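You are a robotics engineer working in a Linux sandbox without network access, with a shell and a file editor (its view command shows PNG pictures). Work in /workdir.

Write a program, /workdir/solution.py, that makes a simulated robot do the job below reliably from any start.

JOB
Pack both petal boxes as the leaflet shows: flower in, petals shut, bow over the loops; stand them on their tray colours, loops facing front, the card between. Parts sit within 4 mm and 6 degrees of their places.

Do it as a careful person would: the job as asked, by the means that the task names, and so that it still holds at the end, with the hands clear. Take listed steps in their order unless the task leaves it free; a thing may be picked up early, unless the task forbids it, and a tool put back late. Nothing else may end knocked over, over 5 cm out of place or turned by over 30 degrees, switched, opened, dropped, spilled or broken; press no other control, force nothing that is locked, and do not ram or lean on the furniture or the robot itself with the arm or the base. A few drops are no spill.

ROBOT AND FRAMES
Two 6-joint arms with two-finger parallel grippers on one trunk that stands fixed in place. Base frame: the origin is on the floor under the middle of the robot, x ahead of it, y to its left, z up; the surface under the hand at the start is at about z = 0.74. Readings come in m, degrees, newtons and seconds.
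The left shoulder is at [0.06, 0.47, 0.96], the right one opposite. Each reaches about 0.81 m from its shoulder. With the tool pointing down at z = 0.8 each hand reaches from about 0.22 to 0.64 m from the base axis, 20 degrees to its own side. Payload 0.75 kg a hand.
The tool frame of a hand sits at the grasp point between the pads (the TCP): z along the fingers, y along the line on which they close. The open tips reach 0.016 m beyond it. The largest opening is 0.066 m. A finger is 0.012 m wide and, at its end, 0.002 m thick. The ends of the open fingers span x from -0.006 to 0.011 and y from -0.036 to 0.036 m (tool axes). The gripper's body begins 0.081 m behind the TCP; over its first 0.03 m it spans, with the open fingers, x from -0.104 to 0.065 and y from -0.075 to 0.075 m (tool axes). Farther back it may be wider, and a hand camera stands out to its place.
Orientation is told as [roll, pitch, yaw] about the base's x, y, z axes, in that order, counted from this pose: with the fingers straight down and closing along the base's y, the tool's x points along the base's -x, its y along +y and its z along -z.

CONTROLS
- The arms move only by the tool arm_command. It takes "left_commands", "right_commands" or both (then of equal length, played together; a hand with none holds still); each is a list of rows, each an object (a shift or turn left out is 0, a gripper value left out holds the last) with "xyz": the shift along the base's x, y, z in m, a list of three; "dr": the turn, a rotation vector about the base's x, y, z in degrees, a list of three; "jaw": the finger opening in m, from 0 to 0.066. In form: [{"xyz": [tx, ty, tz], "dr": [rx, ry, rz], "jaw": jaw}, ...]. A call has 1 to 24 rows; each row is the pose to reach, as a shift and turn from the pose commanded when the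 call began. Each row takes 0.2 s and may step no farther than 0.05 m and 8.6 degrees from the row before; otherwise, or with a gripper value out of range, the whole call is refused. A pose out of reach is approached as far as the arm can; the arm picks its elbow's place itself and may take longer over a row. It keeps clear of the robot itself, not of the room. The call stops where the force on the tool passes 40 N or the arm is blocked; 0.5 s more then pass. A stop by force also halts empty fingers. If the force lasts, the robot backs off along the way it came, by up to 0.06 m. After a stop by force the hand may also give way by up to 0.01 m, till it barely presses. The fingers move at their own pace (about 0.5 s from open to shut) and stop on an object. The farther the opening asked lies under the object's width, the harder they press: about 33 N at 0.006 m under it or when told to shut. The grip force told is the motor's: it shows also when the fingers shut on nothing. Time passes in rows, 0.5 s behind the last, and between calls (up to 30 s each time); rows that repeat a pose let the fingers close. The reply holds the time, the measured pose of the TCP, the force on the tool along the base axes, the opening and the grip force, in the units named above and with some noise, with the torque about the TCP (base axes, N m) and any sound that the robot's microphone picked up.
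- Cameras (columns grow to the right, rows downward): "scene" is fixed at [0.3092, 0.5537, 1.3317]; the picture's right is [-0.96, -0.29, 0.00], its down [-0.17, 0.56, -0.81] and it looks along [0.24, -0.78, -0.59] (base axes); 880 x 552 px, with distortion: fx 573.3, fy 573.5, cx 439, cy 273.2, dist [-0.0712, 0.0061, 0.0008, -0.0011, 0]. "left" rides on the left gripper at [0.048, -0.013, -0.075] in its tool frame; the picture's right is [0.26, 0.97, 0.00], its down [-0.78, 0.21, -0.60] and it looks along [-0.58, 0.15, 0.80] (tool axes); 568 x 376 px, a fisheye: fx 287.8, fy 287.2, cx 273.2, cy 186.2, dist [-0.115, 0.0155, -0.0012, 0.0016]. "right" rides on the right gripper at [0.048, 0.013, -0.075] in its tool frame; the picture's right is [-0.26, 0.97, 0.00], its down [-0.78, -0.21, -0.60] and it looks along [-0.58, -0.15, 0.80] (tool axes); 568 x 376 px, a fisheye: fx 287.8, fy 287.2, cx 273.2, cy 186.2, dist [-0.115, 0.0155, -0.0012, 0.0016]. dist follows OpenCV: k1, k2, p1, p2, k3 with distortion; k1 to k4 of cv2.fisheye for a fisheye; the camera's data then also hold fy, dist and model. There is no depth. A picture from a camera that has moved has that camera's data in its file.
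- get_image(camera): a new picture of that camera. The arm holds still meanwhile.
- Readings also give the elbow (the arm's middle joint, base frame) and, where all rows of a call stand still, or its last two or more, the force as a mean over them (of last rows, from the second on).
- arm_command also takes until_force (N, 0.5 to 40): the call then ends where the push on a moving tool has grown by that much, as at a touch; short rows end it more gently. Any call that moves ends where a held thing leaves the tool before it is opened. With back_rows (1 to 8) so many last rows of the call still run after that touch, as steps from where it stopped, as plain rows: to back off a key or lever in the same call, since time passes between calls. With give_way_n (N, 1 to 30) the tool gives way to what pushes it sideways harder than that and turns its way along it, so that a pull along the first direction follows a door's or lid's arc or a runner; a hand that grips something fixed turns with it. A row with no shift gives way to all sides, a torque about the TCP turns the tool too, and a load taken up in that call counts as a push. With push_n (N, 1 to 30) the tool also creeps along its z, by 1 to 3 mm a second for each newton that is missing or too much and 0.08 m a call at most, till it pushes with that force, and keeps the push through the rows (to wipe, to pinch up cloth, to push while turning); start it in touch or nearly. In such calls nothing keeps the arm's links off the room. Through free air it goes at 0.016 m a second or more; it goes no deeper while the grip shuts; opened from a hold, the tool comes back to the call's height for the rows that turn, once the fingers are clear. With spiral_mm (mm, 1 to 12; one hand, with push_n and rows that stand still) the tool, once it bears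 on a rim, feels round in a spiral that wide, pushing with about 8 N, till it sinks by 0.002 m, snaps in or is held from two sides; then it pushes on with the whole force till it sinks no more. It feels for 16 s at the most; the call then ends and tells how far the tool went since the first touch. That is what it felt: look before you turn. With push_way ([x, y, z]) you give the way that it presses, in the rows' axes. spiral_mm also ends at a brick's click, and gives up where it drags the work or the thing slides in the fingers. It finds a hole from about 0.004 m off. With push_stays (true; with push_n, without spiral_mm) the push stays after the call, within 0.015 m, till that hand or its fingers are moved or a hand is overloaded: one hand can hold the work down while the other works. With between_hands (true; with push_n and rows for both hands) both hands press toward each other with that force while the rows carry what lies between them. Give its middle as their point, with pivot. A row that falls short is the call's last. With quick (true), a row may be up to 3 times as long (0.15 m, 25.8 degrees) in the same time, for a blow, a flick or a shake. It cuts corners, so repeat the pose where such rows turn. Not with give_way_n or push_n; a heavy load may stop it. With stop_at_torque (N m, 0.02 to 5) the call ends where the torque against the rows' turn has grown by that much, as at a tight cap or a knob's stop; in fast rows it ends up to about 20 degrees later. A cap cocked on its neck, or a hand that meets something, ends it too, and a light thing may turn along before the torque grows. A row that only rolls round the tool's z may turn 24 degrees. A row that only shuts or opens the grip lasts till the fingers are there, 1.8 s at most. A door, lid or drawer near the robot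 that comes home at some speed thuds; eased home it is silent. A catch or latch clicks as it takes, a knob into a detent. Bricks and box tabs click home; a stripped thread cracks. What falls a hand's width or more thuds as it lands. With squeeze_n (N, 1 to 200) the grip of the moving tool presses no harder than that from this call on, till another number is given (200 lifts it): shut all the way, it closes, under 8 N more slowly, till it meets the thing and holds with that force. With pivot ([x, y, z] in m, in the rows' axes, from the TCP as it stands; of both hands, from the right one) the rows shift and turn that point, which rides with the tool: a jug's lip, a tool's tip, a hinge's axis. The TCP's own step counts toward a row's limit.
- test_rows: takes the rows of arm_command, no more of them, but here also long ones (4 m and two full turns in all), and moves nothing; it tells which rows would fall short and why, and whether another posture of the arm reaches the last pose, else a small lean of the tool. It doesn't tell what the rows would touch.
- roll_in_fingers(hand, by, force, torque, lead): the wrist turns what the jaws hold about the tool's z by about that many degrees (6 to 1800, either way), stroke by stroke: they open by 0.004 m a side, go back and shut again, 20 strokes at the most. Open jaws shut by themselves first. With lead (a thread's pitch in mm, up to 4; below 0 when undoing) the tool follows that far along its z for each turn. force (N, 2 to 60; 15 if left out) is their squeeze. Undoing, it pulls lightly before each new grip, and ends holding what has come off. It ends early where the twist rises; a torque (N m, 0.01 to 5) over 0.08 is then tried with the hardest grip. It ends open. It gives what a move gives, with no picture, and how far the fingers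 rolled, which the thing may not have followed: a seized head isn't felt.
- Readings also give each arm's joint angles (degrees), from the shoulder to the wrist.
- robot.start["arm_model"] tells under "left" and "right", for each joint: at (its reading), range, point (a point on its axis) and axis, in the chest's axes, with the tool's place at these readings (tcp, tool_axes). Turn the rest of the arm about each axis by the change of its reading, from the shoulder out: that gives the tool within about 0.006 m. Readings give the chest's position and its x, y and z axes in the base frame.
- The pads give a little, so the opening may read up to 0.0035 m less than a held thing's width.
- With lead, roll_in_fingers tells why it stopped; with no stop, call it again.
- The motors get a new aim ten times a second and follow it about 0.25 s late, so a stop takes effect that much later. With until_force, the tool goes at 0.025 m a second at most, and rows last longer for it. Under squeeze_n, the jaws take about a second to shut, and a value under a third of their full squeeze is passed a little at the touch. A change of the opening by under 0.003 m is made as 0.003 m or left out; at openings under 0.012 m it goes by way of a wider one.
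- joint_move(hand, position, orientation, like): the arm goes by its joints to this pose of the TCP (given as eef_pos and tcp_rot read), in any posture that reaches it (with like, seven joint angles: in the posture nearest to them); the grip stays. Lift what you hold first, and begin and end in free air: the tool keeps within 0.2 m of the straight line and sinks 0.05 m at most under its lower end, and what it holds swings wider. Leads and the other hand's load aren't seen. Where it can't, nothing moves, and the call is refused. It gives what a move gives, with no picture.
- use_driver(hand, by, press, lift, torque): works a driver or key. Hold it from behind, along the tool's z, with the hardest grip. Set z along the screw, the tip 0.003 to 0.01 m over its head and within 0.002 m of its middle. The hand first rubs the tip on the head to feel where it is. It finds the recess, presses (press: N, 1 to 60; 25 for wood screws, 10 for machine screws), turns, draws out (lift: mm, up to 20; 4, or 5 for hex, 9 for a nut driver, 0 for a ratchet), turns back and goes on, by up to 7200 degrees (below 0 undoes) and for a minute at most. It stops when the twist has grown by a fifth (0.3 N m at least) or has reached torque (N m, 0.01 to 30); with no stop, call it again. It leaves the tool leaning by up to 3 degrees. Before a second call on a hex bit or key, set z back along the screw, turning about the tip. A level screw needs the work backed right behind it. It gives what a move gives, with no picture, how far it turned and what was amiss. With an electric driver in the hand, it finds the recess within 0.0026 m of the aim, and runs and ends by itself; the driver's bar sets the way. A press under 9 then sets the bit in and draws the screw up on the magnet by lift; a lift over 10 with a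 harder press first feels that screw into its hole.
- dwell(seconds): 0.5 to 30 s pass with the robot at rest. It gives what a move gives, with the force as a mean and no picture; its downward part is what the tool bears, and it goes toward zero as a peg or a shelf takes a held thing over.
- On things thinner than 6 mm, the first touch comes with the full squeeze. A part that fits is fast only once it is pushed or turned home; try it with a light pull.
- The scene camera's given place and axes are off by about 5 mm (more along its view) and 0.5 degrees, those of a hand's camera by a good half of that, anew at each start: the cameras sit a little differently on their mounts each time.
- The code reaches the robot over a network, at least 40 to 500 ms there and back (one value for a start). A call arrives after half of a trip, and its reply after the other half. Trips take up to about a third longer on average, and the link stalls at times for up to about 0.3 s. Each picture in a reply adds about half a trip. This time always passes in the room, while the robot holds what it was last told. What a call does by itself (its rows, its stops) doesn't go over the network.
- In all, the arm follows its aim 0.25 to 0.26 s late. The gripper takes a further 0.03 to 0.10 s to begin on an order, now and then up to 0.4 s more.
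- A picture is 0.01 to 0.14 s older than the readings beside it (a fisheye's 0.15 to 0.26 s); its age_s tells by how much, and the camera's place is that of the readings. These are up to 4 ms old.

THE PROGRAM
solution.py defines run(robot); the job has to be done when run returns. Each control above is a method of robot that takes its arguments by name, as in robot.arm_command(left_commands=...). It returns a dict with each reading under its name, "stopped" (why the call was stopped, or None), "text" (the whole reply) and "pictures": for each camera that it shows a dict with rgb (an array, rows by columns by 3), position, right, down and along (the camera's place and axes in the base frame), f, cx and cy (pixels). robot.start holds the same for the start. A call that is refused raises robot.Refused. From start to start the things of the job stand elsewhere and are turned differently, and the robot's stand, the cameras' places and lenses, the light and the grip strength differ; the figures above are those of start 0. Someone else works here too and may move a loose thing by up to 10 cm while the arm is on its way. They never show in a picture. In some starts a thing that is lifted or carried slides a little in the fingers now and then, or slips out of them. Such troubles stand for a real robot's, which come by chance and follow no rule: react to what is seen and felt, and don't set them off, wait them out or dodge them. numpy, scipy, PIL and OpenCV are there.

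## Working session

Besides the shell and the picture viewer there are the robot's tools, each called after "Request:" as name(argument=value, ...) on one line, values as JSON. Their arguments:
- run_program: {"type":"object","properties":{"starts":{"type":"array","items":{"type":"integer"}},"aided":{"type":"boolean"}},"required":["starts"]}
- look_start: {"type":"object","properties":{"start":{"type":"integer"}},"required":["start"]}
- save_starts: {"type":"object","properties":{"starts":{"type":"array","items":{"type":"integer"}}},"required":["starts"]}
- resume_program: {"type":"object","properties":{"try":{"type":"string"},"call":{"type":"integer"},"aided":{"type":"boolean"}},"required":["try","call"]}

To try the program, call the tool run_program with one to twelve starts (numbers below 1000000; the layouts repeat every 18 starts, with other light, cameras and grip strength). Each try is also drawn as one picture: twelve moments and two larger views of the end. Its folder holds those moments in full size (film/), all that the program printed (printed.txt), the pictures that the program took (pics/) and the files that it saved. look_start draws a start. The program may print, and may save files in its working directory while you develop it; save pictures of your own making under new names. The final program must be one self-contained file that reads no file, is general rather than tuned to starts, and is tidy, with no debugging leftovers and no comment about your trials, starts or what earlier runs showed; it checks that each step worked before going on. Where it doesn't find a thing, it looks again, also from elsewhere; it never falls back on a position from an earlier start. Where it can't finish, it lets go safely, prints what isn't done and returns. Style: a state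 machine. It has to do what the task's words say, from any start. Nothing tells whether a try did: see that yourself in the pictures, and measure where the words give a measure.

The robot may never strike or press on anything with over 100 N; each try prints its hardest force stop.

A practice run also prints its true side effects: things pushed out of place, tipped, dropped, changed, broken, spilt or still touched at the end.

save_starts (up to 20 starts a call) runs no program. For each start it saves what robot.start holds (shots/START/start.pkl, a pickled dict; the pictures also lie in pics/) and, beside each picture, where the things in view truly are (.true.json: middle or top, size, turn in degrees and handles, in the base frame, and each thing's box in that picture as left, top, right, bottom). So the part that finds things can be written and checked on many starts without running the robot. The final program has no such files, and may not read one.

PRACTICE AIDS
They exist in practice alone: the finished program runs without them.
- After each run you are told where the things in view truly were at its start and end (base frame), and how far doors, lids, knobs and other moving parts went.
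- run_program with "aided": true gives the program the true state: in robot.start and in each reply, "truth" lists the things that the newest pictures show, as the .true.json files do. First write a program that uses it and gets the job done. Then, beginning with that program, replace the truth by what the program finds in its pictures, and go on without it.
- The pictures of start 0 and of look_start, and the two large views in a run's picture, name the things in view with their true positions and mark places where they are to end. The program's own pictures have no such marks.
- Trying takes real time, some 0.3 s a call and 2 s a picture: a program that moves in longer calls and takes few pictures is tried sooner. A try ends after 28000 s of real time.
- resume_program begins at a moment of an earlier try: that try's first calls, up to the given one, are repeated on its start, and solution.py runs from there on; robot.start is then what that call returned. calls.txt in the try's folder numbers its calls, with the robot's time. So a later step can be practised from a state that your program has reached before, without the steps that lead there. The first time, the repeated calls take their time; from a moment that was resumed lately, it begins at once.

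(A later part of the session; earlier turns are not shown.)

```bash
cd /workdir && cat src/c_moves.py
```

```text
# ---------------------------------------------------------------- where a hand can be

ORIGIN = np.zeros(3), np.eye(3)


def at_tip(tip, R):
    """The tool pose that has the fingers' ends at this point."""
    return np.asarray(tip, float) - R @ TIP, R


def tip_of(pose):
    return pose[0] + pose[1] @ TIP


def drawn_back(pose, by):
    return pose[0] - pose[1][:, 2] * by, pose[1]


def raised(pose, by):
    return pose[0] + UP * by, pose[1]


def no_lower(pose, height):
    return raised(pose, max(0.0, height - tip_of(pose)[2]))


def carried(pose, start, end):
    """Where a pose goes that rides on a frame which moves from start to end."""
    spin = end[1] @ start[1].T
    return end[0] + spin @ (pose[0] - start[0]), spin @ pose[1]


HAND_CORNERS = np.array([[x, y * side, z] for x, y, z in ((0.03, 0.075, -0.065), (-0.03, 0.075, -0.065), (0.03, 0.075, -0.11),
                                                          (-0.03, 0.075, -0.11), (0.068, 0.03, -0.07), (0.068, 0.03, -0.11),
                                                          (-0.112, 0.021, -0.1)) for side in (-1, 1)])
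STAND_FRONT, STAND_TOP = 0.179, 0.864       # the robot's own stand, with a margin


def strain(hand, pose):
    """How awkward a pose is for an arm; infinite where the arm cannot take it."""
    found = postures(hand, *pose)
    wrist, corners = pose[0] - HAND * pose[1][:, 2], pose[0] + HAND_CORNERS @ pose[1].T
    if (not found or not within_limits(found[0]) or abs(found[0][5]) > 162 or found[0][4] < 15 or wrist[0] < 0.19
            or np.any((corners[:, 0] < STAND_FRONT) & (corners[:, 2] < STAND_TOP))):
        return np.inf
    stretch = np.linalg.norm(wrist - shoulder(hand))
    return (max(0, stretch - 0.52) / 0.04) ** 2 + (max(0, 0.25 - wrist[0]) / 0.05) ** 2 + (found[0][5] / 160) ** 4


def gap(pose, jaw, points):
    """About how far the hand stays from the points."""
    x, y, z = ((points - pose[0]) @ pose[1]).T
    y, back = np.abs(y) - jaw / 2, TIP[2] - z
    fingers = np.max([-0.0013 - 0.33 * back - x, x - 0.0088 - 0.21 * back, -y, y - 0.002 - 0.39 * back, -back], 0)
    body = np.max([np.abs(x) - 0.027, y - 0.045, 0.071 - back], 0)
    cameras = np.max([x - 0.068, -0.113 - x, y + jaw / 2 - 0.03, np.where(x > 0, 0.085, 0.11) - back], 0)
    return min(fingers.min(), body.min(), cameras.min())


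def crowding(pose, jaw, points):
    room = gap(pose, jaw, points)
    return np.inf if room < 0.002 else (max(0, 0.012 - room) / 0.004) ** 2


def from_line(points, a, b):
    """The level distances of points from the line between a and b."""
    way = (b - a)[:2]
    t = np.clip((points[:, :2] - a[:2]) @ way / (way @ way + 1e-9), 0, 1)
    return np.linalg.norm(points[:, :2] - a[:2] - t[:, None] * way, axis=1)


# ---------------------------------------------------------------- how things are gripped

Grip = namedtuple("Grip", "jaw squeeze widths release radius hang")
GRIPS = {"box": Grip(0.02, 10, (-1, 0.006), 0.02, 0.1, 0.035),
         "shut box": Grip(OPEN, 8, (0.049, 0.058), OPEN, 0.04, 0),
         "loops": Grip(0.026, 10, (-1, 0.007), 0.02, 0.04, 0),
         "flower": Grip(0.056, 6, (0.028, 0.041), 0.047, 0.02, 0),
         "bow": Grip(0.06, 8, (0.02, 0.056), 0.058, 0.03, 0),
         "card": Grip(0.024, 10, (-1, 0.005), 0.016, 0.036, 0.002),
         "tray": Grip(0.042, 10, (0.046, 0.067), 0.042, 0.14, 0)}
PACKED_GRIPS = GRIPS["shut box"], GRIPS["loops"]
# How far a thing's values may be off in the hand: the fingers centre and square it, but it may slide between them.
IN_HAND = {"flower": [0.004, 0.0015, 0.004, 0.1, 0.1, 0.1], "bow": [0.004, 0.0007, 0.004, 2, 1.5, 4],
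           "box": [0.003, 0.001, 0.003, 2, 1.5, 3, 2, 2, 2, 2], "card": [0.005, 0.0003, 0.001, 0.5, 0.5, 4, 0.0001]}
Transfer = namedtuple("Transfer", "cost hand pick goal")
Held = namedtuple("Held", "hand name grip inside")      # inside: the thing's frame in the tool's


def leaning(point, low, axes, leans):
    """Grips about a point, leaning round the line on which the fingers close, with the tips down to low."""
    for R in (axes, axes @ Rz(180)):
        for lean in leans:
            tool = R @ Ry(lean)
            depth = (point[2] - low - 0.005 * abs(np.sin(np.radians(lean)))) / -tool[2, 2]
            yield (lean / 22) ** 2, at_tip(point + tool[:, 2] * depth, tool)


def grips(name, values):
    """The poses in which a thing can be taken, each with a cost."""
    kind, (p, R) = kind_of(name), frame(values)
    if kind == "box":
        for k in (1, 3):
            origin, axes = petal_frame(k, values[6 + k])
            tip = p + R @ (origin + axes @ [0.0095, 0, 0.044])
            for roll in (90, -90):
                for lean in (0, 12, -12):
                    yield (lean / 10) ** 2, at_tip(tip, R @ pointing(90 * k + 180, 15, roll) @ Ry(lean))
    elif kind == "flower":
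        waist, low = (0.015, 0.007) if name == "rose" else (0.008, 0.003)
        for toward in range(0, 180, 30):
            yield from leaning(p + UP * waist, p[2] + low, pointing(toward, 0), (0, 15, -15, 30, -30))
    elif kind == "bow":
        for across, extra in ((0, 0), (90, 8)):
            for cost, pose in leaning(p + UP * 0.006, p[2] + 0.003, R @ Rz(across) @ DOWN, (0, 12, -12, 24, -24, 36, -36)):
                yield cost + extra, pose
    elif kind == "card":
        for tilt in (0, 4, -4, 8, -8, 12, -12):
            for cost, pose in leaning(p + UP * 0.044, p[2] + 0.034, R @ turn([tilt, 0, 0]) @ DOWN, (0, 10, -10, 20, -20, 30, -30)):
                yield cost + (tilt / 4) ** 2, pose
    else:
        for x in POCKET_AT.values():
            for diagonal in (45, -45):
                yield from leaning(p + R @ [x, 0, 0.013], p[2] + 0.008, R @ pointing(diagonal, 0), range(-40, 41, 10))


# The leaflet leans away at the back of the table, and other work lies at its left end.
LEAFLET = np.array([[0.63 + 0.55 * z, y, TABLE + z] for z in np.arange(0.02, 0.27, 0.03) for y in np.arange(-0.24, 0.3, 0.03)])
OTHER_WORK = np.array([[x, y, TABLE + z] for x in np.arange(0.22, 0.5, 0.02) for y, z in ((0.47, 0.03), (0.5, 0.06), (0.54, 0.06))])


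class Hands:
    """Moves the hands round what stands on the table, and takes things from place to place."""

    def __init__(self, robot):
        self.arms = Arms(robot)
        self.eyes = Eyes(robot, self.arms)
        self.world = self.eyes.world
        self.holder = None          # the frame of the card's holder
        self.holding = None
        self.taken_from = None      # the held thing's frame when it was taken
        self.slipped = False        # whether the robot has felt it leave the fingers
        self.packed = set()         # things that have become part of a box

    def points(self, name, values=None):
        """Points on a thing."""
        values = self.world[name] if values is None else values
        if name == "tray":
            return placed(TRAY, *frame(values))[1]
        return np.vstack([shape[1] for shape in looks_of(name, values, UP).values()])

    def obstacles(self, *but):
        known = [self.points(name) for name in THINGS if self.eyes.sightings[name] and name not in (*but, *self.packed)]
        return np.vstack(known + [LEAFLET, OTHER_WORK] + ([placed(HOLDER, *self.holder)[1]] if self.holder else []))

    def together(self, paths, step=0.02, **options):
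        """Move hands through their waypoints."""
        stop = self.arms.play({hand: self.arms.plan(hand, path, step) for hand, path in paths.items()}, **options)
        if stop:
            self.slipped |= "left the tool" in stop
            raise Trouble(f"a move was stopped: {stop}")

    def go(self, hand, *waypoints, **options):
        self.together({hand: waypoints}, **options)

    def hover(self, hand, pose):
        """Stop exactly at a pose in free air."""
        self.go(hand, pose, pose)
        self.arms.settle({hand: pose})

    def feel_down(self, hand, pose, depth):
        """Lower a hand from a pose in small steps, until something stops it or it has gone this deep."""
        stalls, height = 0, self.arms[hand].pose[0][2]
        while stalls < 2 and height > pose[0][2] - depth:
            self.go(hand, (np.r_[pose[0][:2], height - 0.0025], pose[1]), free=False)
            before, height = height, self.arms[hand].pose[0][2]
            stalls = stalls + 1 if before - height < 0.001 else 0

    def rest_pose(self, hand):
        return at_tip([0.27, -0.45 * SIDE[hand], TABLE + 0.2], pointing(0, 0))

    def park(self, hand):
        if np.linalg.norm(self.arms[hand].pose[0] - self.rest_pose(hand)[0]) > 0.03:
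            self.travel(hand, self.rest_pose(hand), alone=False)

    def travel(self, hand, goal, jaw=OPEN, alone=True):
        """Take an empty hand to a pose, over whatever stands between."""
        if alone:
            self.park(OTHER[hand])
        start, points = self.arms[hand].pose, self.obstacles()
        far = np.linalg.norm(start[0] - goal[0]) > 0.06 or np.linalg.norm(turn_of(goal[1] @ start[1].T)) > 25
        if not far:
            return self.go(hand, (*goal, jaw))
        self.eyes.new_posture(hand)
        near = (from_line(points, start[0], goal[0]) < 0.11) & (points[:, 2] < TABLE + 0.11) & (points[:, 0] < 0.63)
        height = max(points[near, 2], default=TABLE) + 0.04
        start = self.arms[hand].pose
        out = drawn_back(start, min(0.05, max(0, height - tip_of(start)[2])))
        ends = [postures(hand, *no_lower(pose, height)) for pose in (out, goal)]
        if not all(ends):
            raise Trouble(f"the {hand} arm cannot rise over the things")
        a, b = ends[0][0], ends[1][0]
        fine = [no_lower(forward(hand, a + (b - a) * t), height) for t in np.linspace(0, 1, 41)]
        effort = np.cumsum([max(np.linalg.norm(p[0] - q[0]) / 0.038, np.linalg.norm(turn_of(p[1] @ q[1].T)) / 6.8)
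                            for p, q in zip(fine, fine[1:])])
        shares = np.interp(np.linspace(0, effort[-1], int(effort[-1]) + 2), np.r_[0, effort], np.linspace(0, 1, 41))
        across = [(*no_lower(forward(hand, a + (b - a) * t), height), jaw) for t in shares]
        self.go(hand, out, across[0][:2], *across, across[-1], (*goal, jaw), step=0.042)

    def look(self, hand, *names):
        """Take a picture with a hand's camera; gives those of the things that show."""
        view = self.eyes.view(hand)
        return [name for name in names if self.eyes.sight(view, name)]

    def carrying_height(self, name, points, a, b):
        """How high the fingers' ends have to be to take a thing over the points that lie between a and b."""
        kind = kind_of(name)
        points = points[points[:, 0] < 0.63]
        away = from_line(points, a, b) - 0.05 * (kind == "box")
        under = max(points[away < GRIPS[kind].radius + 0.012, 2], default=TABLE)
        beside = max(points[away < 0.12, 2], default=TABLE)
        return max(under + {"box": 0.04, "card": 0.036}.get(kind, 0.007) + GRIPS[kind].hang + 0.014, beside - 0.045)

    def route(self, hand, name, start, end):
        """Waypoints that carry a thing from one tool pose to above another, or None.

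        The way is level; where the arm is too stretched for that, it first rises only as far as it must.
        """
        points, lift, a, b = self.obstacles(name), GRIPS[kind_of(name)].hang + 0.02, tip_of(start), tip_of(end)
        level = max(self.carrying_height(name, points, a, b), a[2] + lift, b[2] + lift + 0.005)
        first = max(self.carrying_height(name, points, a, a + (b - a) * 0.3), a[2] + lift)
        spin = heading((end[1] @ start[1].T)[:, 0])
        rest = turn_of(end[1] @ (Rz(spin) @ start[1]).T)
        for low in (level, first):
            for way in (spin, spin - 360 * np.sign(spin)):
                count = int(max(np.linalg.norm((b - a)[:2]) / 0.026, abs(way) / 6.5)) + 1
                poses = [at_tip(np.r_[(a + (b - a) * t)[:2], np.interp(t, [0, 0.2], [low, level])], turn(rest * t) @ Rz(way * t) @ start[1])
                         for t in np.linspace(0, 1, count + 1)]
                if all(strain(hand, pose) < np.inf for pose in poses) and self.arms[hand].joint_path(poses, postures(hand, *poses[0])[0]):
                    return poses
        return None

    def plan(self, name, goals, *hosts):
        """The easiest way to take a thing to one of the goals (cost, frame), or None; hosts are to receive it."""
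        values, points = self.world[name], self.obstacles(name, *hosts)
        kind, now = kind_of(name), frame(values)
        jaw, goals = GRIPS[kind].jaw, sorted(goals, key=lambda goal: goal[0])
        picks = []
        for cost, pose in grips(name, values):
            costs = {hand: cost + strain(hand, pose) + 0.2 * strain(hand, drawn_back(pose, 0.08)) for hand in SIDE}
            if min(costs.values()) < np.inf:
                near = crowding(pose, jaw, points)
                picks += [(cost + near, hand, pose) for hand, cost in costs.items()]
        best = Transfer(1e3, None, None, None)
        for cost, hand, pose in sorted(picks, key=lambda pick: pick[0]):
            for extra, goal in goals:
                if cost + extra >= best.cost:
                    break
                place = carried(pose, now, goal)
                total = cost + extra + strain(hand, place) + np.linalg.norm(turn_of(goal[1] @ now[1].T)) / 200
                if total < best.cost:
                    total += crowding(place, GRIPS[kind].release, points)
                if total < best.cost and (kind == "tray" or self.route(hand, name, pose, place)):
                    best = Transfer(total, hand, pose, goal)
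        return best if best.hand else None

    def reach_for(self, name, goals, *hosts):
        """Bring a hand before a thing and look at it there, until it is where the grip was planned for."""
        for _ in range(4):
            transfer = self.plan(name, goals, *hosts)
            if transfer is None:
                self.eyes.lose(name)
                raise Trouble(f"no grip takes the {name} where it is to go")
            before = frame(self.world[name])
            self.travel(transfer.hand, drawn_back(transfer.pick, 0.09 if kind_of(name) in ("box", "tray") else 0.07))
            if not self.look(transfer.hand, name):
                self.eyes.lose(name)
                raise Trouble(f"the {name} is not where it was")
            now = frame(self.world[name])
            if np.linalg.norm(now[0] - before[0]) < 0.012 and np.linalg.norm(turn_of(now[1] @ before[1].T)) < 7:
                return transfer._replace(pick=carried(transfer.pick, before, now))
        raise Trouble(f"the {name} does not stay in place")

    def close_on(self, name, transfer, grip=None):
        hand, grip = transfer.hand, grip or GRIPS[kind_of(name)]
        before = (*drawn_back(transfer.pick, 0.028), grip.jaw)
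        self.go(hand, before, before, before, squeeze_n=grip.squeeze)
        self.go(hand, transfer.pick, step=0.008)
        width = self.arms.jaw(hand, OPEN if name == "tray" else 0, squeeze_n=grip.squeeze)
        if not grip.widths[0] < width < grip.widths[1]:
            self.arms.jaw(hand, grip.jaw)
            raise Trouble(f"the grip on the {name} is {width * 1000:.0f} mm wide")
        self.hold(hand, name, grip)

    def hold(self, hand, name, grip):
        """Note how a thing sits between the fingers."""
        self.taken_from, self.slipped = frame(self.world[name]), False
        p, R = carried(self.taken_from, self.arms[hand].pose, ORIGIN)
        self.holding = Held(hand, name, grip, (p * [1, 0, 1] if grip in PACKED_GRIPS else p, R))

    def still_held(self):
        """The fingers' width tells it, but not for thin card."""
        least = self.holding.grip.widths[0]
        return self.arms[self.holding.hand].width > least if least > 0 else not self.slipped

    def feel_held(self):
        if not self.still_held():
            raise Trouble(f"the {self.holding.name} has slipped out of the fingers")

    def held_frame(self):
        return carried(self.holding.inside, ORIGIN, self.arms[self.holding.hand].pose)

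    def pose_for(self, goal):
        """The tool pose that puts the held thing into this frame."""
        return carried(ORIGIN, self.holding.inside, goal)

    def expect(self, name, where, spread, more=None):
        """Believe a thing to be in this frame, give or take the spread of its six values and of its petals."""
        more = self.world[name][6:] if more is None else more
        self.world.put(name, np.r_[values_of(*where), more],
                       np.r_[spread[:6], [spread[6] if kind_of(name) == "box" else 0.0005] * len(more)])

    def check_held(self, *others):
        """Look how the thing sits in the fingers, and at others; gives whether all of them show."""
        hand, name, _, (p, R) = self.holding
        self.feel_held()
        kind, view = kind_of(name), self.eyes.view(hand)
        seen = [self.eyes.sight(view, other) for other in others]
        view.in_hand = True
        values = np.r_[values_of(DOWN @ p, DOWN @ R), [0] if kind == "card" else self.world[name][6:]]
        values[[1, 3, 4]] = 0, 90 * np.round(values[3] / 90), 0
        fit = self.eyes.attempt(view, name, values, np.array(IN_HAND[kind]), (24, 16, 10, 6, 4, 3))
        if fit.fitting < 0.5 or fit.in_sight < 0.2:
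            return False
        self.holding = self.holding._replace(inside=carried(frame(fit.x[self.world.at[name]]), self.world.camera(view, fit.x),
                                                            mounted(hand, self.world[hand + " mount"])))
        return all(seen)

    def touch_down(self, level):
        """Lower the held thing on to a level, which tells how deep it hangs in the fingers, and raise it again."""
        hand = self.holding.hand
        pose = self.arms[hand].pose
        start = raised(pose, level + 0.009 - self.held_frame()[0][2])
        self.go(hand, start)
        self.feel_down(hand, start, 0.016)
        p, R = self.held_frame()
        self.holding = self.holding._replace(inside=carried((np.r_[p[:2], level], R), self.arms[hand].pose, ORIGIN))
        self.go(hand, raised(self.arms[hand].pose, 0.006), pose, free=False)

    def carry(self, goal):
        """Lift the held thing and bring it over its goal."""
        hand, name = self.holding[:2]
        route = self.route(hand, name, self.arms[hand].pose, self.pose_for(goal))
        if route is None:
            raise Trouble(f"the {name} cannot be carried to its goal")
        self.eyes.loose.discard(name)
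        self.go(hand, route[0], step=0.012)
        self.feel_held()
        self.eyes.new_posture(hand)
        self.go(hand, *route, step=0.035)
        self.feel_held()

    def let_go(self, spread):
        """Open the fingers, draw the hand back and expect the thing where it was let go."""
        hand, name, grip, _ = self.holding
        kind, where = kind_of(name), self.held_frame()
        self.arms.jaw(hand, grip.release)
        self.holding = None
        pose = self.arms[hand].pose
        self.go(hand, drawn_back(pose, 0.03), step=0.01)
        self.go(hand, (*drawn_back(pose, 0.09 if kind in ("box", "tray") else 0.07), OPEN), squeeze_n=200)
        self.expect(name, where, spread)
```

```bash
cd /workdir && sed -n 1,370p src/d_job.py
```

```text
# ---------------------------------------------------------------- the job

FLOWER_OF = {"green": "rose", "pink": "peony"}
BENCH = np.array([0.33, 0.0, TABLE])     # here both hands can point straight down into the tray
RESTING = 0.016                          # height of an open box's floor as it rests on a pocket's rim
ABOVE, PINCH, LOOPS = 0.105, 0.022, 0.075        # the fingers' heights over a box's floor: to look, to pinch, to take the loops
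BOW_SEAT = 0.058
SINKING = (0.006, 12), (0.009, 20), (0.012, 36), (0.015, 55), (RESTING, 70)      # its floor's heights, with its petals' angles
TURNING_DRIFT = np.array([-0.0013, 0, 0])        # how far a pinched box strays as the wrist turns it
ROCKING = [0.001, 0.001, 0.0005, 1, 0.5, 0.5, 4, 4, 4, 4]        # how much it may have shifted there since it was seen
WEDGED, OVERTWIST = 4.0, 6.0             # a box's twist when it is wedged in its pocket; how much farther the soft wrist is sent
PLAY = 9.7                               # what both side petals of a wedged box gape together
NEARLY_SHUT, SHUT = 7.0, 5.6             # the most that a side petal may gape during the work, and at its end


def from_rectangle(points, where, half):
    """The level distances of points from a rectangle in a frame."""
    return np.linalg.norm(np.maximum(np.abs((points - where[0]) @ where[1])[:, :2] - half, 0), axis=1)


def side_profile(angle):
    """Distances from the box's middle, and heights, along a side petal."""
    origin, axes = petal_frame(0, angle)
    return (origin + SIDE_EDGE @ axes.T).T[::2]


def petal_tips(box):
    return [side_profile(angle)[0, -1] for angle in box[[7, 9]]]


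def pocket_under(box):
    """The middle of the floor of the pocket against whose walls a box's petals lean."""
    out = (POCKET_RIM - POCKET_FLOOR) * np.sin(np.radians(box[6:]))
    return np.r_[box[:2], TABLE + POCKET_FLOOR] + Rz(box[3]) @ np.r_[out[:2] - out[2:], 0] / 2


def hangs(box):
    """Whether a box leans as it does with one edge on its pocket's rim."""
    return np.hypot(*box[4:6]) > 5


def nearest(goals, to):
    return min(goals, key=lambda goal: np.abs(goal[1][1] - to[1]).sum())[1]


class Packer(Hands):
    """The steps of the job; each checks its own outcome and raises Trouble where it is amiss."""

    def __init__(self, robot):
        super().__init__(robot)
        self.robot = robot
        self.tray_fetched = False
        self.bows = {}              # the bow that sits on each box
        self.wedged = False         # whether the pockets keep the boxes shut
        self.unseated = set()       # the packed boxes that may not sit in their pockets
        self.surveys = 0

    # ------------------------------------------------------------ looking

    def missing(self, names=THINGS):
        return [name for name in names if self.eyes.sightings[name] < 2]

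    def take_in(self, view):
        for name in THINGS:
            if name in self.eyes.loose:
                self.eyes.sight(view, name)
        if self.eyes.sightings["card"] and "card" in self.eyes.loose:
            card = self.world["card"]
            self.holder = np.r_[card[:2], TABLE], Rz(card[3])

    def wake(self):
        start = self.robot.start["pictures"]
        for hand in SIDE:
            self.eyes.view(hand, start[hand])
        self.take_in(self.eyes.view("scene", start["scene"]))
        for hand in SIDE:
            self.arms.jump(hand, postures(hand, *raised(self.rest_pose(hand), 0.025))[0])

    def survey(self):
        """Look over the table, each time from other places; after the first time only until nothing is missing."""
        if self.surveys and self.missing(["card"]):      # what only one picture showed may be something else that is grey
            self.eyes.lose("card")
        self.take_in(self.eyes.view("scene"))
        lower, aside = 0.03 * (self.surveys % 3), 20 * (self.surveys % 2)
        for hand, side in SIDE.items():
            for x, y, yaw, tilt in ((0.26, 0.12, 15, 0), (0.38, 0.15, 60, 15), (0.5, 0.28, -15, 0), (0.52, 0.36, 105, 0)):
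                if self.missing() or not self.surveys:
                    self.travel(hand, at_tip([x, -y * side, TABLE + 0.26 - lower], pointing((yaw - aside) * side, tilt)))
                    self.take_in(self.eyes.view(hand))
        self.surveys += 1
        if self.missing(THINGS if self.tray_fetched else ("green box", "pink box", "tray", "card")):
            raise Trouble("not found: " + ", ".join(self.missing()))

    # ------------------------------------------------------------ making room

    def bench(self):
        """The tray's frame while it is worked on."""
        return BENCH, Rz(90 * np.sign(wrap(self.world["tray"][3])))

    def lane(self, start, end):
        """Frames along which the tray slides clear of the card's holder."""
        holder = placed(HOLDER, *self.holder)[1]
        lanes = []
        for corner in ((start[0] + end[0]) / 2, np.r_[start[0][0], end[0][1:]], np.r_[end[0][0], start[0][1:]]):
            middle = corner, turn(turn_of(end[1] @ start[1].T) / 2) @ start[1]
            frames = [start] + between(start, middle, 0.012, 2) + between(middle, end, 0.012, 2)
            lanes.append((min(0.015, *(from_rectangle(holder, where, TRAY_HALF).min() for where in frames)), frames))
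        return max(lanes, key=lambda lane: lane[0])[1]

    def room_left(self, points):
        """How far points stay from the places that the tray and the open boxes on it need."""
        lane = [] if self.tray_fetched else self.lane(frame(self.world["tray"]), self.bench())[::2]
        return np.min([from_rectangle(points, self.bench(), half) for half in ((0.19, 0.04), (0.14, 0.075))]
                      + [from_rectangle(points, where, TRAY_HALF) for where in lane], 0)

    def pocket(self, colour, z=0.0):
        p, R = frame(self.world["tray"])
        return p + R @ [POCKET_AT[colour], 0, z]

    def side_of(self, colour):
        """1 where this colour's pocket lies to the left on the bench, -1 to the right."""
        return np.sign(self.bench()[1][1, 0] * POCKET_AT[colour])

    def bow_of(self, colour):
        spare = [name for name in BOWS if name not in self.bows.values()]
        return self.bows.get(colour) or max(spare, key=lambda name: self.world[name][1] * self.side_of(colour))

    def free_spots(self, name, toward, in_lane=False):
        """Goals on the table for a thing, the cheaper the nearer to a point."""
        kind, now = kind_of(name), self.world[name]
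        others = cKDTree(self.obstacles(name)[:, :2])
        own = self.points(name, lying(name)[0])[::7]
        middles = np.array([[x, y, TABLE] for x in np.arange(0.25, 0.56, 0.025) for y in np.arange(-0.425, 0.43, 0.025)])
        away = np.linalg.norm(middles[:, :2] - toward, axis=1)
        goals = []
        for yaw in range(0, 180, 45 if kind == "box" else 180):
            outlines = (middles[:, None] + own @ Rz(yaw).T) * [1, 1, 0]
            apart = others.query(outlines[..., :2])[0].min(1)
            free = (apart > 0.018) & (np.abs(outlines[..., 1]).max(1) < 0.465) & (outlines[..., 0].min(1) > STAND_FRONT + 0.008)
            if in_lane:
                free &= away < np.linalg.norm(now[:2] - toward) - 0.05
            else:
                free &= self.room_left(outlines.reshape(-1, 3)).reshape(len(middles), -1).min(1) > 0.024
            costs = 12 * away + 60 * np.maximum(0, 0.045 - apart)
            turns = (yaw, yaw + 180) if kind == "box" else now[3] + np.arange(0, 360, 45)
            goals += [(cost, (middle, Rz(a))) for cost, middle in zip(costs[free], middles[free]) for a in turns]
        return goals

    def set_aside(self, name, goals, *hosts):
        transfer = self.reach_for(name, goals, *hosts)
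        self.close_on(name, transfer)
        self.carry(transfer.goal)
        self.go(transfer.hand, raised(self.pose_for(transfer.goal), 0.001), step=0.01)
        self.let_go([0.005, 0.005, 0.0003, 4, 0.2, 0.2, 4])
        self.lay_flat(name)
        if not self.look(transfer.hand, name):
            self.eyes.fallen.add(name)
            self.eyes.lose(name)
            raise Trouble(f"the {name} is not where it was put")

    def lay_flat(self, name):
        """Believe a thing to lie on the table, about where it is thought to be."""
        values, spread = lying(name)
        values[[0, 1, 3]], spread[:2] = self.world[name][[0, 1, 3]], 0.006
        self.world.put(name, values, spread * np.r_[1, 1, 1, 0.5, 1, 1, [2] * (len(values) - 6)])
        self.eyes.loose.add(name)
        self.eyes.fallen.discard(name)

    def ways_to_clear(self, blocking, bays):
        """Moves that make way, as (thing, goals, the most it may cost), the most useful first."""
        boxes = [name for name in blocking if kind_of(name) == "box"]
        small = [name for name in bays if kind_of(name) != "box" and self.eyes.sightings[name]]
        for name in boxes:
            yield name, self.free_spots(name, bays[name]), 6
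        for box in boxes:
            for name in small:
                if np.linalg.norm(self.world[name][:2] - bays[box]) < 0.11:
                    yield name, [goal for goal in self.free_spots(name, bays[box] * 1.3)
                                 if np.linalg.norm(goal[1][0][:2] - bays[box]) > 0.135], 12
            yield box, self.free_spots(box, bays[box], in_lane=True), 12
        for name in blocking:
            yield name, self.free_spots(name, bays[name]), np.inf

    def bay(self, colour):
        """About where things wait for the arm that packs this box."""
        return np.array([0.3, 0.3 * self.side_of(colour)])

    def bays(self):
        return {name: self.bay(colour) for colour, flower in FLOWER_OF.items()
                for name in (colour + " box", flower, self.bow_of(colour)) if name in self.eyes.loose}

    def blocking(self):
        """The things that lie on the table in the tray's way."""
        tray = frame(self.world["tray"])
        return [name for name in THINGS if name in self.bays() and self.eyes.sightings[name]
                and from_rectangle(self.world[name][None, :3], tray, TRAY_HALF)[0] > 0 and self.room_left(self.points(name)).min() < 0.012]

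    def on_bench(self):
        p, R = frame(self.world["tray"])
        return np.linalg.norm(p - BENCH) < 0.02 and abs(turn_of(R @ self.bench()[1].T)[2]) < 8

    def clear(self):
        """Move the things that lie in the tray's way."""
        if all(colour + " box" in self.eyes.loose for colour in POCKET_AT):
            self.tray_fetched = self.on_bench()
        for _ in range(14):
            for name, goals, limit in self.ways_to_clear(self.blocking(), self.bays()):
                transfer = self.plan(name, goals)
                if transfer and transfer.cost < limit:
                    self.set_aside(name, goals)
                    break
            else:
                break
        if self.blocking():
            raise Trouble("cannot clear away: " + ", ".join(self.blocking()))
        if self.missing():
            raise Trouble("not found: " + ", ".join(self.missing()))

    def fetch_tray(self):
        """Open the fingers into the corners of a pocket and slide the tray to the bench."""
        if self.tray_fetched:
            return
        self.take_in(self.eyes.view("scene"))
        transfer = self.reach_for("tray", [(0, self.bench())])
        if self.blocking():
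            raise Trouble("in the tray's way: " + ", ".join(self.blocking()))
        hand, start = transfer.hand, frame(self.world["tray"])
        self.close_on("tray", transfer)
        self.go(hand, *[self.pose_for(where) for where in self.lane(start, transfer.goal)], free=False)
        self.let_go([0.005, 0.005, 0.0003, 3, 0.2, 0.2])
        self.lay_flat("tray")
        if not self.look(hand, "tray"):
            self.eyes.lose("tray")
            raise Trouble("the tray is not where it was slid")
        if not self.on_bench():
            raise Trouble("the tray did not come along")
        self.tray_fetched = True

    # ------------------------------------------------------------ the flowers

    def within_reach(self, name, goals, colour):
        """Hand a thing over by way of the table where no arm takes it to its goal with ease."""
        transfer = self.plan(name, goals, colour + " box")
        if name in self.eyes.loose and (transfer is None or transfer.cost > 7):
            self.set_aside(name, self.free_spots(name, self.bay(colour)), colour + " box")

    def set_out(self, colour):
        """Rest the open box on its pocket, with the loops along the tray."""
        name = colour + " box"

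        def goals():
            return [(0, (self.pocket(colour, RESTING), Rz(self.world["tray"][3] + a))) for a in (0, 180)]
        self.within_reach(name, goals(), colour)
        for again in range(4):
            transfer = self.reach_for(name, goals())
            hand = transfer.hand
            self.close_on(name, transfer)
            self.carry(transfer.goal)
            if again:       # taking the box off the tray may have pushed that
                self.world.loosen("tray", [0.003, 0.003, 0, 1.5])
            before = self.pocket(colour)
            self.look(hand, "tray")
            if np.linalg.norm(self.pocket(colour) - before) > 0.02:
                raise Trouble("the tray has been moved")
            place = self.pose_for(nearest(goals(), transfer.goal))
            self.hover(hand, raised(place, 0.03))
            self.go(hand, raised(place, 0.002), step=0.008)
            self.let_go([0.003, 0.003, 0.0007, 3, 2, 2, 9])
            if name not in self.look(hand, name, "tray"):
                self.eyes.lose(name)
                raise Trouble(f"the {name} is not on its pocket")
            box = self.world[name]
            if (np.linalg.norm((box[:3] - self.pocket(colour))[:2]) < 0.0045 and not hangs(box)
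                    and abs(wrap(box[3] - self.world["tray"][3], 180)) < 4):
                return self.eyes.loose.discard("tray")
        raise Trouble(f"the {name} does not sit square on its pocket")

    def flower(self, colour):
        """Stand the flower in the middle of the box."""
        name, box = FLOWER_OF[colour], colour + " box"

        def goals():
            return [(0, (self.world[box][:3] + UP * 0.001, Rz(self.world[name][3] + a))) for a in range(0, 360, 30)]
        self.within_reach(name, goals(), colour)
        for _ in range(4):
            transfer = self.reach_for(name, goals(), box)
            hand = transfer.hand
            self.close_on(name, transfer)
            self.carry(transfer.goal)
            self.world.loosen(box, ROCKING)
            self.check_held(box)
            place = self.pose_for((self.world[box][:3] + UP * 0.001, transfer.goal[1]))
            self.hover(hand, raised(place, 0.01))
            self.go(hand, place, step=0.005)
            self.let_go([0.003, 0.003, 0.001, 0.1, 0.1, 0.1])
            self.world.loosen(box, ROCKING)
            if len(self.look(hand, box, name)) < 2:
                raise Trouble(f"the {name} does not show in its box")
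            if np.linalg.norm(self.world[name][:2] - self.world[box][:2]) < 0.002:
                return self.packed.add(name)
        raise Trouble(f"the {name} does not stand in the middle of its box")

    # ------------------------------------------------------------ the petals

    def hand_of(self, colour):
        return "left" if self.side_of(colour) > 0 else "right"

    def faces_front(self, colour):
        return abs(wrap(self.world[colour + " box"][3] - self.world["tray"][3], 180)) > 45

    def twist_of(self, colour):
        """How far a box is from square with its pocket."""
        return wrap(self.world[colour + " box"][3] - self.world["tray"][3], 90)

    def tool_over(self, colour, twist=None):
        """Tool axes that close on a box's side petals and leave room for the other hand."""
        yaw = self.world[colour + " box"][3] + (0 if twist is None else twist - self.twist_of(colour))
        wish = 0 if self.faces_front(colour) else 90 * self.side_of(colour)
        return pointing(wish + wrap(yaw - wish, 180), 0)

    def see_packed_box(self, view, colour):
        """The bow hides much of its box, but tells where it stands."""
        name, bow = colour + " box", self.bows[colour]
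        self.expect(bow, self.seat_of_bow(colour), [0.004, 0.004, 0.006, 12, 3, 3] if colour in self.unseated else [0.003, 0.003, 0.0005, 2, 3, 3])
        if not self.eyes.sight(view, bow):
            return False
        floor, yaw = self.world[bow][:3] - UP * BOW_SEAT, self.world[name][3] + wrap(self.world[bow][3] - self.world[name][3], 180)
        if floor[2] > TABLE + POCKET_FLOOR + 0.005:
            self.unseated.add(colour)
        else:
            floor[2] = TABLE + POCKET_FLOOR
        self.expect(name, (floor, Rz(yaw)), [0.001, 0.001, 0.0003, 1.5, 0.2, 0.2, 4])
        if floor[2] == TABLE + POCKET_FLOOR and self.eyes.choose(
                view, name, [[*floor, yaw, 0, 0, 0, a, 0, b] for a, b in ((5, 5), (14, 14), (25, 4), (4, 25))],
                [0.0015, 0.0015, 0.0003, 1.5, 0.2, 0.2, 0.5, 6, 0.5, 6], (12, 8, 5, 3, 3)):
            self.unseated.discard(colour)
        self.wedged &= self.world[name][[7, 9]].sum() < 22 and colour not in self.unseated
        return True

    def see_open_box(self, view, colour, place):
        """An open box may stand at any depth in its pocket, or hang with one edge on the rim."""
        name = colour + " box"
        yaw = self.world[name][3]
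        guesses = [[*place[:2], TABLE + z, yaw, 0, 0, *[angle] * 4] for z, angle in SINKING]
        guesses += [[*place[:2], TABLE + 0.012, yaw, *(Rz(yaw + 90 * k) @ [0, 8, 0])[:2], *np.roll([20, 15, 58, 15], k)] for k in range(4)]
        return self.eyes.choose(view, name, guesses, [0.002, 0.002, 0.0015, 2, 1.5, 1.5, 9, 9, 9, 9], (20, 12, 8, 5, 3, 3))

    def see_box(self, hand, colour):
        name, view = colour + " box", self.eyes.view(hand)
        self.world.loosen(name, [0.001, 0.001, 0.0003, 1.5, 0, 0, 4, 4, 4, 4])
        if colour in self.bows:
            seen = self.see_packed_box(view, colour)
        else:
            seen = self.eyes.follow(view, name, 0.8) or self.see_open_box(view, colour, self.world[name]) or self.eyes.sight(view, name)
        if not seen:
            raise Trouble(f"the {name} does not show on the tray")

    def over_box(self, colour, alone=True):
        """Bring its hand over a box and look at it from there."""
        name, hand = colour + " box", self.hand_of(colour)
        for _ in range(4):
            place = self.world[name][:3]
            self.travel(hand, at_tip(place + UP * ABOVE, self.tool_over(colour)), alone=alone)
            self.see_box(hand, colour)
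            if np.linalg.norm(self.world[name][:3] - place) < 0.008:
                return
        raise Trouble(f"the {name} does not stay in place")
```

```bash
cd /workdir && sed -n 371,730p src/d_job.py
```

```text
    def press_flower(self, colour, start, end):
        """Press lightly on a flower, with shut fingers, so that it goes from one place to another; then rise and look."""
        hand, R = self.hand_of(colour), self.tool_over(colour) @ Ry(3)
        top = UP * (FLOWERS[FLOWER_OF[colour]][0][..., 2].max() + 0.001)
        self.arms.jaw(hand, 0)
        self.go(hand, at_tip(start + top + UP * 0.02, R), step=0.012)
        self.go(hand, at_tip(start + top + UP * 0.007, R), step=0.003)
        self.go(hand, at_tip(start + top - UP * 0.001, R), *[at_tip(end + top, R)] * 2, step=0.002, free=False)
        self.go(hand, raised(self.arms[hand].pose, 0.008), step=0.002, free=False)
        above = at_tip(end + UP * ABOVE, R)
        self.go(hand, above, (*above, OPEN), step=0.012)
        return self.eyes.view(hand)

    def sink(self, colour):
        """Press the box, by its flower, down into the middle of its pocket, whose rim raises the petals."""
        name = colour + " box"
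        self.over_box(colour)
        for level in (0.011, 0.0098, 0.0086, 0.0074):
            box = self.world[name]
            flat = box[6:].mean() > 60
            start = np.r_[self.world[FLOWER_OF[colour] if flat else name][:2], box[2]]
            downhill = start + 0.025 * frame(box)[1][:, 2]
            middle = self.pocket(colour) if flat else downhill if hangs(box) else pocket_under(box)
            end = np.r_[start[:2] + np.clip((middle - start)[:2], -0.0035, 0.0035), TABLE + level]
            if not self.see_open_box(self.press_flower(colour, start, end), colour, end):
                raise Trouble(f"the {name} does not show in its pocket")
            if sum(petal_tips(self.world[name])) < OPEN + 0.004 and not hangs(self.world[name]):
                return
        raise Trouble(f"the {name} does not sink into its pocket")

    def both(self, function):
        """For each hand, what a function gives for the colour of its box."""
        return {self.hand_of(colour): function(colour) for colour in POCKET_AT}

    def way_round(self, colour):
        """Waypoints that slide the fingers down the outside of a box's side petals.

        Where these gape widely, the hand leans, and the lower finger first pushes the wider petal in.
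        """
        box, R, (radii, heights) = self.world[colour + " box"], self.tool_over(colour), side_profile(9)
        tips, narrowest = petal_tips(box), OPEN if self.wedged else 0.055
        wider = Rz(box[3])[:, 1] * (1 if tips[0] > tips[1] else -1)
        middle, sweep = box[:3] + wider * abs(tips[0] - tips[1]) / 2, max(0, (sum(tips) - OPEN) / 2 + 0.007)
        leant = turn(np.cross(UP, wider) * 11 * (sweep > 0)) @ R
        return [at_tip(middle + wider * sweep * side + UP * z, axes) for side, z, axes in (
            (1, 0.09, leant), (1, 0.078, leant), (1, 0.066, leant), (1, 0.066, leant), (1, 0.055, leant), (1, 0.055, leant),
            (-1, 0.055, leant), (-1, 0.055, leant), (-1, 0.047, R))] + [
            (*at_tip(pocket_under(box) + UP * z, R), np.clip(2 * np.interp(z, heights, radii) + 0.003, narrowest, OPEN))
            for z in np.arange(0.044, PINCH, -0.004)]

    def straddle(self):
        """Bring each hand's fingers round its box."""
        for colour in sorted(POCKET_AT, key=lambda colour: abs(self.arms[self.hand_of(colour)].pose[0][1])):
            self.over_box(colour, alone=False)
            if colour in self.unseated:
                raise Trouble(f"the {colour} box does not sit in its pocket")
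        self.together(self.both(self.way_round), free=False, squeeze_n=5, until_force=15)
        for colour in POCKET_AT:
            box = self.world[colour + " box"]
            self.expect(colour + " box", (pocket_under(box), Rz(box[3])), [0.001] * 3 + [1] * 4, [0] * 4)
        self.centre(0.0008)

    def centre(self, within):
        """Centre the hands on their boxes, and leave their joints without strain."""
        goals = self.both(lambda colour: at_tip(self.world[colour + " box"][:3] + UP * PINCH,
                                                self.tool_over(colour, WEDGED * self.side_of(colour) if self.wedged else None)))
        self.together({hand: [goal, goal] for hand, goal in goals.items()})
        self.arms.settle(goals, within)
        self.arms.relax()

    def pinch(self):
        """Press the side petals shut, so gently that the flowers do not shift."""
        least, most = GRIPS["shut box"].widths
        self.arms.jaws(SIDE, 0, squeeze_n=3)
        for hand in SIDE:
            if not least < self.arms[hand].width < most:
                self.wedged = False
                raise Trouble(f"the {hand} hand's grip on its box is {self.arms[hand].width * 1000:.0f} mm wide")

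    def wedge(self):
        """Twist the pinched boxes, against each other so that the tray stays, until the pockets' walls shut the loop
        petals and keep all four shut; then ease the fingers off."""
        twists = self.both(lambda colour: OVERTWIST + (0 if self.wedged else WEDGED - self.twist_of(colour) * self.side_of(colour)))
        self.arms.jaws(SIDE, 0, squeeze_n=20)
        self.arms.roll({hand: [angle / 2, angle, angle] for hand, angle in twists.items()})
        self.arms.jaws(SIDE, 0, 2, squeeze_n=1.5)
        self.arms.jaws(SIDE, OPEN, 2)
        self.arms.roll({hand: [-OVERTWIST] * 2 for hand in SIDE})
        self.wedged = True
        for colour in POCKET_AT:
            box = self.world[colour + " box"]
            self.expect(colour + " box", (box[:3], Rz(box[3] + WEDGED * self.side_of(colour) - self.twist_of(colour))), [0.001] * 3 + [1] * 4)

    def side_petals(self, colour):
        """Measure the side petals' angles of a box that stands between its hand's fingers; None where they don't show."""
        name, view = colour + " box", self.eyes.view(self.hand_of(colour))
        box = gauge(view, self.world.camera(view), colour, self.world[name])
        if box is None:
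            return None
        self.expect(name, (np.r_[box[:2], TABLE + POCKET_FLOOR], Rz(box[3])), [0.001, 0.001, 0.0003, 1, 0.2, 0.2, 1], box[6:])
        return box[[7, 9]] if box[7] + box[9] > PLAY - 1 else None      # less than the play: a finger touches one

    def gape(self):
        """The side petals' angles of both boxes, which also tell where the tray has crept."""
        angles = {colour: self.side_petals(colour) for colour in POCKET_AT}
        green, pink = (pocket_under(self.world[colour + " box"]) for colour in POCKET_AT)
        self.expect("tray", (np.r_[(green + pink)[:2] / 2, TABLE], Rz(heading(pink - green))), [0.002, 0.002, 0.0003, 1, 0.2, 0.2])
        return angles

    def off_centre(self, colour):
        box, pose = self.world[colour + " box"], self.arms[self.hand_of(colour)].pose
        return (abs((tip_of(pose) - box[:3]) @ Rz(box[3])[:, 1]) > 0.0015
                or np.linalg.norm(turn_of(pose[1] @ self.tool_over(colour).T)) > 3)

    def toward_wider(self, colour, angles):
        """A shift that takes a box toward the side petal which gapes more."""
        lopsided = 0 if angles is None else angles[0] - angles[1]
        return Rz(self.world[colour + " box"][3])[:, 1] * np.clip(0.0002 * lopsided, -0.0006, 0.0006)

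    def even_out(self, limit):
        """Wedge the straddled boxes anew until no side petal gapes over the limit."""
        unseen = 0
        for cycle in range(12):
            angles = self.gape()
            if any(pair is None for pair in angles.values()):
                unseen += 1
            elif np.max(list(angles.values())) <= limit + 0.03 * cycle:
                return self.rise()
            if unseen > 2:
                raise Trouble("the gaps between the petals do not show")
            if not cycle or any(map(self.off_centre, POCKET_AT)):
                self.centre(0.0004)
            self.arms.shift(self.both(lambda colour: self.toward_wider(colour, angles[colour])))
            self.pinch()
            self.wedge()
        raise Trouble("the petals do not stay shut")

    def rise(self):
        """Draw the open fingers up from round the boxes."""
        self.together({hand: [raised(self.arms[hand].pose, z) for z in np.linspace(0, ABOVE - PINCH, 7)] for hand in SIDE}, squeeze_n=200)

    def shut(self, limit=NEARLY_SHUT):
        """Press the side petals shut, then the loop petals."""
        self.straddle()
        if not self.wedged:
            self.pinch()
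            self.wedge()
        self.even_out(limit)

    def tighten(self):
        self.shut(SHUT)

    # ------------------------------------------------------------ bows, places and card

    def seat_of_bow(self, colour, yaw=0):
        box = self.world[colour + " box"]
        return box[:3] + UP * BOW_SEAT, Rz(box[3] + yaw)

    def lower_to(self, place, deeper, step):
        """Lower a hand to a pose; gives by how much it stays off it."""
        hand = self.holding.hand
        self.go(hand, *[raised(place, -deeper)] * 2, step=step, free=False)
        return self.arms[hand].pose[0] - place[0]

    def poise(self, goal, height):
        """Bring the held thing exactly over a frame; gives the tool pose that has it in that frame."""
        hand, place = self.holding.hand, self.pose_for(goal)
        self.go(hand, raised(place, height + 0.007))
        self.hover(hand, raised(place, height))
        return place

    def slide_on(self, goal):
        """Lower the held bow into a frame; gives whether it went there, else it is raised again."""
        hand, place = self.holding.hand, self.poise(goal, 0.033)
        width = self.arms[hand].width
        if self.lower_to(place, 0.002, 0.004)[2] < 0.005 and abs(self.arms[hand].width - width) < 0.002:
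            return True
        self.go(hand, raised(place, 0.04), step=0.01, free=False)
        return False

    def bow(self, colour):
        """Slide a bow down over both loops."""
        name, box = self.bow_of(colour), colour + " box"

        def goals():
            return [(0, self.seat_of_bow(colour, a)) for a in (0, 180)]
        self.within_reach(name, goals(), colour)
        transfer = self.reach_for(name, goals(), box)
        hand = transfer.hand
        self.close_on(name, transfer)
        self.carry(transfer.goal)
        p, R = self.arms[hand].pose
        for back in (0.03, 0.045, 0.015):
            self.go(hand, (p - back * R[:, 0] * [1, 1, 0], R))
            if self.check_held(box) and self.slide_on(nearest(goals(), transfer.goal)):
                break
        else:
            raise Trouble(f"the bow does not slide over the {box}'s loops")
        self.let_go([0.002, 0.002, 0.002, 3, 3, 3])
        if name not in self.look(hand, box, name) or np.linalg.norm(self.world[name][:3] - self.seat_of_bow(colour)[0]) > 0.005:
            raise Trouble(f"the bow does not sit on the {box}")
        self.packed.add(name)
        self.bows[colour] = name

    def reseat(self, colour):
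        """Take a packed box by its loops, square it and lower it into its pocket."""
        name, hand = colour + " box", self.hand_of(colour)

        def pick():
            box = self.world[name]
            return at_tip(box[:3] + UP * LOOPS, pointing(wrap(box[3] + 90, 180), 0))
        self.travel(hand, raised(pick(), 0.04))
        self.look(hand, "tray")
        self.see_box(hand, colour)
        floor, square = self.pocket(colour, POCKET_FLOOR), Rz(self.world[name][3] - self.twist_of(colour))
        self.close_on(name, Transfer(0, hand, pick(), None), GRIPS["loops"])
        self.go(hand, raised(self.arms[hand].pose, floor[2] + 0.02 - self.world[name][2]), step=0.005)
        for aside in (0, 0.002, -0.002, 0.004, -0.004):
            above = self.pose_for((floor + square @ [aside, 0, 0.016], square))
            self.go(hand, raised(above, 0.004), step=0.005)
            self.hover(hand, above)
            self.feel_down(hand, above, 0.0155)
            if self.held_frame()[0][2] < floor[2] + 0.004:
                break
            self.go(hand, raised(above, 0.004), step=0.005, free=False)
        self.let_go([0.002, 0.002, 0.002, 2, 1, 1, 6])

    def seat(self):
        """See that boxes which have slipped from the fingers sit in their pockets again."""
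        for colour in sorted(self.unseated):
            self.over_box(colour)
            if colour in self.unseated:
                self.reseat(colour)

    def turn_box(self, colour):
        """Lift the pinched box out of its pocket and stand it there with the loops facing front."""
        name, hand = colour + " box", self.hand_of(colour)
        self.arms.jaw(hand, 0, squeeze_n=GRIPS["shut box"].squeeze)
        self.hold(hand, name, GRIPS["shut box"])
        self.unseated.add(colour)
        floor, yaw = self.held_frame()[0], self.world[name][3] - self.twist_of(colour)
        turned = Rz(yaw - 90 * self.side_of(colour))
        self.go(hand, *[self.pose_for((floor + UP * z, axes)) for z, axes in ((0, Rz(yaw)), *[(0.021, Rz(yaw))] * 2, (0.021, turned))],
                step=0.007)
        self.check_held()
        place = self.poise((floor - TURNING_DRIFT, turned), 0.019)
        miss = self.lower_to(place, 0.001, 0.003)
        if np.linalg.norm(miss) > 0.0045:       # an edge rests on the rim, which pushes the hand toward the pocket
            way = miss * [1, 1, 0] / np.linalg.norm(miss[:2])
            self.lower_to((place[0] + 0.009 * way, place[1]), -0.002, 0.002)
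            floor, place = floor + 0.005 * way, (place[0] + 0.005 * way, place[1])
            miss = self.lower_to(place, 0.001, 0.002)
        self.feel_held()
        self.holding = None
        self.expect(name, (floor, turned), [0.002, 0.002, 0.0003, 1.5, 0.2, 0.2, 1], [0, 5, 0, 5])
        if np.linalg.norm(miss) > 0.0045:
            raise Trouble(f"the {name} does not go into its pocket")
        self.unseated.discard(colour)

    def stand(self):
        """Turn one box after the other, while the other hand keeps its box shut and the tray in place."""
        self.straddle()
        if self.wedged:
            self.gape()
            self.centre(0.0004)
        self.pinch()
        self.wedged = False
        for colour in POCKET_AT:
            if not self.faces_front(colour):
                self.turn_box(colour)
        self.arms.relax()
        self.wedge()
        self.even_out(NEARLY_SHUT)

    def card(self):
        """Stand the card in the tray's slot, turned until its ends touch both walls, which then keep it upright."""
        def goal(turned=0):
            tray, yaw = self.world["tray"], self.world["card"][3]
            return tray[:3] + UP * POCKET_FLOOR, Rz(yaw + wrap(tray[3] - yaw, 180) + turned)
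        transfer = self.reach_for("card", [(0, goal())])
        hand = transfer.hand
        self.close_on("card", transfer)
        self.carry(transfer.goal)
        p, R = raised(self.pose_for(transfer.goal), 0.035)
        for back in (0, -0.012, 0.006, -0.006, 0.012, 0):
            self.go(hand, (p - R[:, 1] * HAND_CAMERA[hand][0][1] - back * R[:, 0] * [1, 1, 0], R))
            self.touch_down(TABLE + TRAY_TOP)
            if not self.check_held("tray"):
                continue
            above = raised(self.pose_for(goal()), 0.016)
            self.go(hand, raised(above, 0.007))
            self.hover(hand, above)
            self.feel_down(hand, above, 0.017)
            if self.held_frame()[0][2] < TABLE + POCKET_FLOOR + 0.004:
                break
            self.go(hand, raised(above, 0.007), step=0.01, free=False)
        else:
            raise Trouble("the card does not go into its slot")
        self.go(hand, *[self.pose_for((self.held_frame()[0], goal(4)[1]))] * 2, free=False)
        self.arms.jaw(hand, 0, 2, squeeze_n=1.5)
        self.let_go([0.002, 0.002, 0.002, 2, 3, 3])

    def card_lean(self):
        """Look along the card from above; gives by how much it leans."""
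        hand, (middle, axes) = self.hand_of("pink"), frame(self.world["tray"])
        p, R = at_tip(middle + UP * 0.096, pointing(-90 * SIDE[hand] + wrap(heading(axes[:, 0]) - 90, 180), 0))
        self.travel(hand, (p - R[:, 1] * HAND_CAMERA[hand][0][1], R))
        guesses = [[*values_of(middle + UP * POCKET_RIM - leant[:, 2] * (POCKET_RIM - POCKET_FLOOR), leant), TRAY_TOP - POCKET_FLOOR]
                   for leant in (axes @ turn([lean, 0, 0]) for lean in (-8, -4, 0, 4, 8))]
        if not self.eyes.choose(self.eyes.view(hand), "card", guesses, [0.002, 0.002, 0.0005, 1.5, 3, 3, 0.0005], (12, 8, 5, 3, 3)):
            raise Trouble("the card does not stand in its slot")
        return abs(np.degrees(np.arcsin(frame(self.world["card"])[1][:, 2] @ axes[:, 1])))

    def upright(self):
        """Set the card anew while it leans; gives whether it had to be touched."""
        for touches in range(3):
            if self.card_lean() < 4.8:
                return touches > 0
            self.card()
        raise Trouble("the card does not stay upright")

    # ------------------------------------------------------------ after a trouble

    def put_back(self):
        """Set a thing that is still held down where it was taken; one that has slipped out is to be sought."""
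        (hand, name, grip, _), held = self.holding, self.still_held()
        if held and name != "tray" and np.linalg.norm(self.held_frame()[0] - self.taken_from[0]) > 0.005:
            self.carry(self.taken_from)
            self.hover(hand, raised(self.pose_for(self.taken_from), 0.016))
            self.go(hand, self.pose_for(self.taken_from), step=0.005, free=False)
        self.let_go([0.005, 0.005, 0.001, 4, 2, 2, 6])
        if grip in PACKED_GRIPS:
            self.expect(name, (self.taken_from[0] + UP * 0.006, Rz(self.world[name][3])), [0.004, 0.004, 0.006, 12, 1, 1, 6], [0, 15, 0, 15])
        elif not held:
            self.eyes.lose(name)
        elif self.taken_from[0][2] < TABLE + 0.003:
            self.lay_flat(name)

    def let_all_go(self):
        """Empty both hands and take them out of the way."""
        if self.holding:
            self.put_back()
        for hand in SIDE:
            if self.arms[hand].width > GRIPS["shut box"].widths[0]:
                self.arms.jaw(hand, OPEN, 2)
            pose = self.arms[hand].pose
            if tip_of(pose)[2] < TABLE + 0.11:
                self.go(hand, drawn_back(pose, TABLE + 0.11 - tip_of(pose)[2]), step=0.012, free=False)
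            self.arms.jaw(hand, OPEN, squeeze_n=200)
        for hand in SIDE:
            self.park(hand)
```

```bash
cd /workdir && ls runs/068_start183 runs/068_start183/film | head -60; cat dev/all.py | head -40; grep -n "tray" runs/068_start183/printed.txt | head
```

```text
runs/068_start183:
calls.txt
film
film.png
log.pkl
miss.pkl
notes.txt
pics
printed.txt
s101.pkl
s115.pkl
s137.pkl
s156.pkl
s167.pkl
s186.pkl
s2.pkl
s206.pkl
s225.pkl
s247.pkl
s268.pkl
s28.pkl
s293.pkl
s348.pkl
s387.pkl
s391.pkl
s425.pkl
s429.pkl
s435.pkl
s80.pkl
s86.pkl
s87.pkl
solution.py

runs/068_start183/film:
00_0s.png
01_30s.png
02_69s.png
03_109s.png
04_157s.png
05_210s.png
06_281s.png
07_391s.png
08_550s.png
09_646s.png
10_755s.png
11_821s.png
def main(p): drive(p)
```

```bash
cd /workdir && awk 'length>120 {print FILENAME":"FNR": "length}' src/*.py | wc -l; python3 -c "import black" ; python3 -c "import yapf"; python3 -c "import pyflakes"; python3 --version
```

```text
66
Python 3.13.15Traceback (most recent call last):
  File "<string>", line 1, in <module>
    import black
ModuleNotFoundError: No module named 'black'
Traceback (most recent call last):
  File "<string>", line 1, in <module>
    import yapf
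ModuleNotFoundError: No module named 'yapf'
Traceback (most recent call last):
  File "<string>", line 1, in <module>
    import pyflakes
ModuleNotFoundError: No module named 'pyflakes'
```

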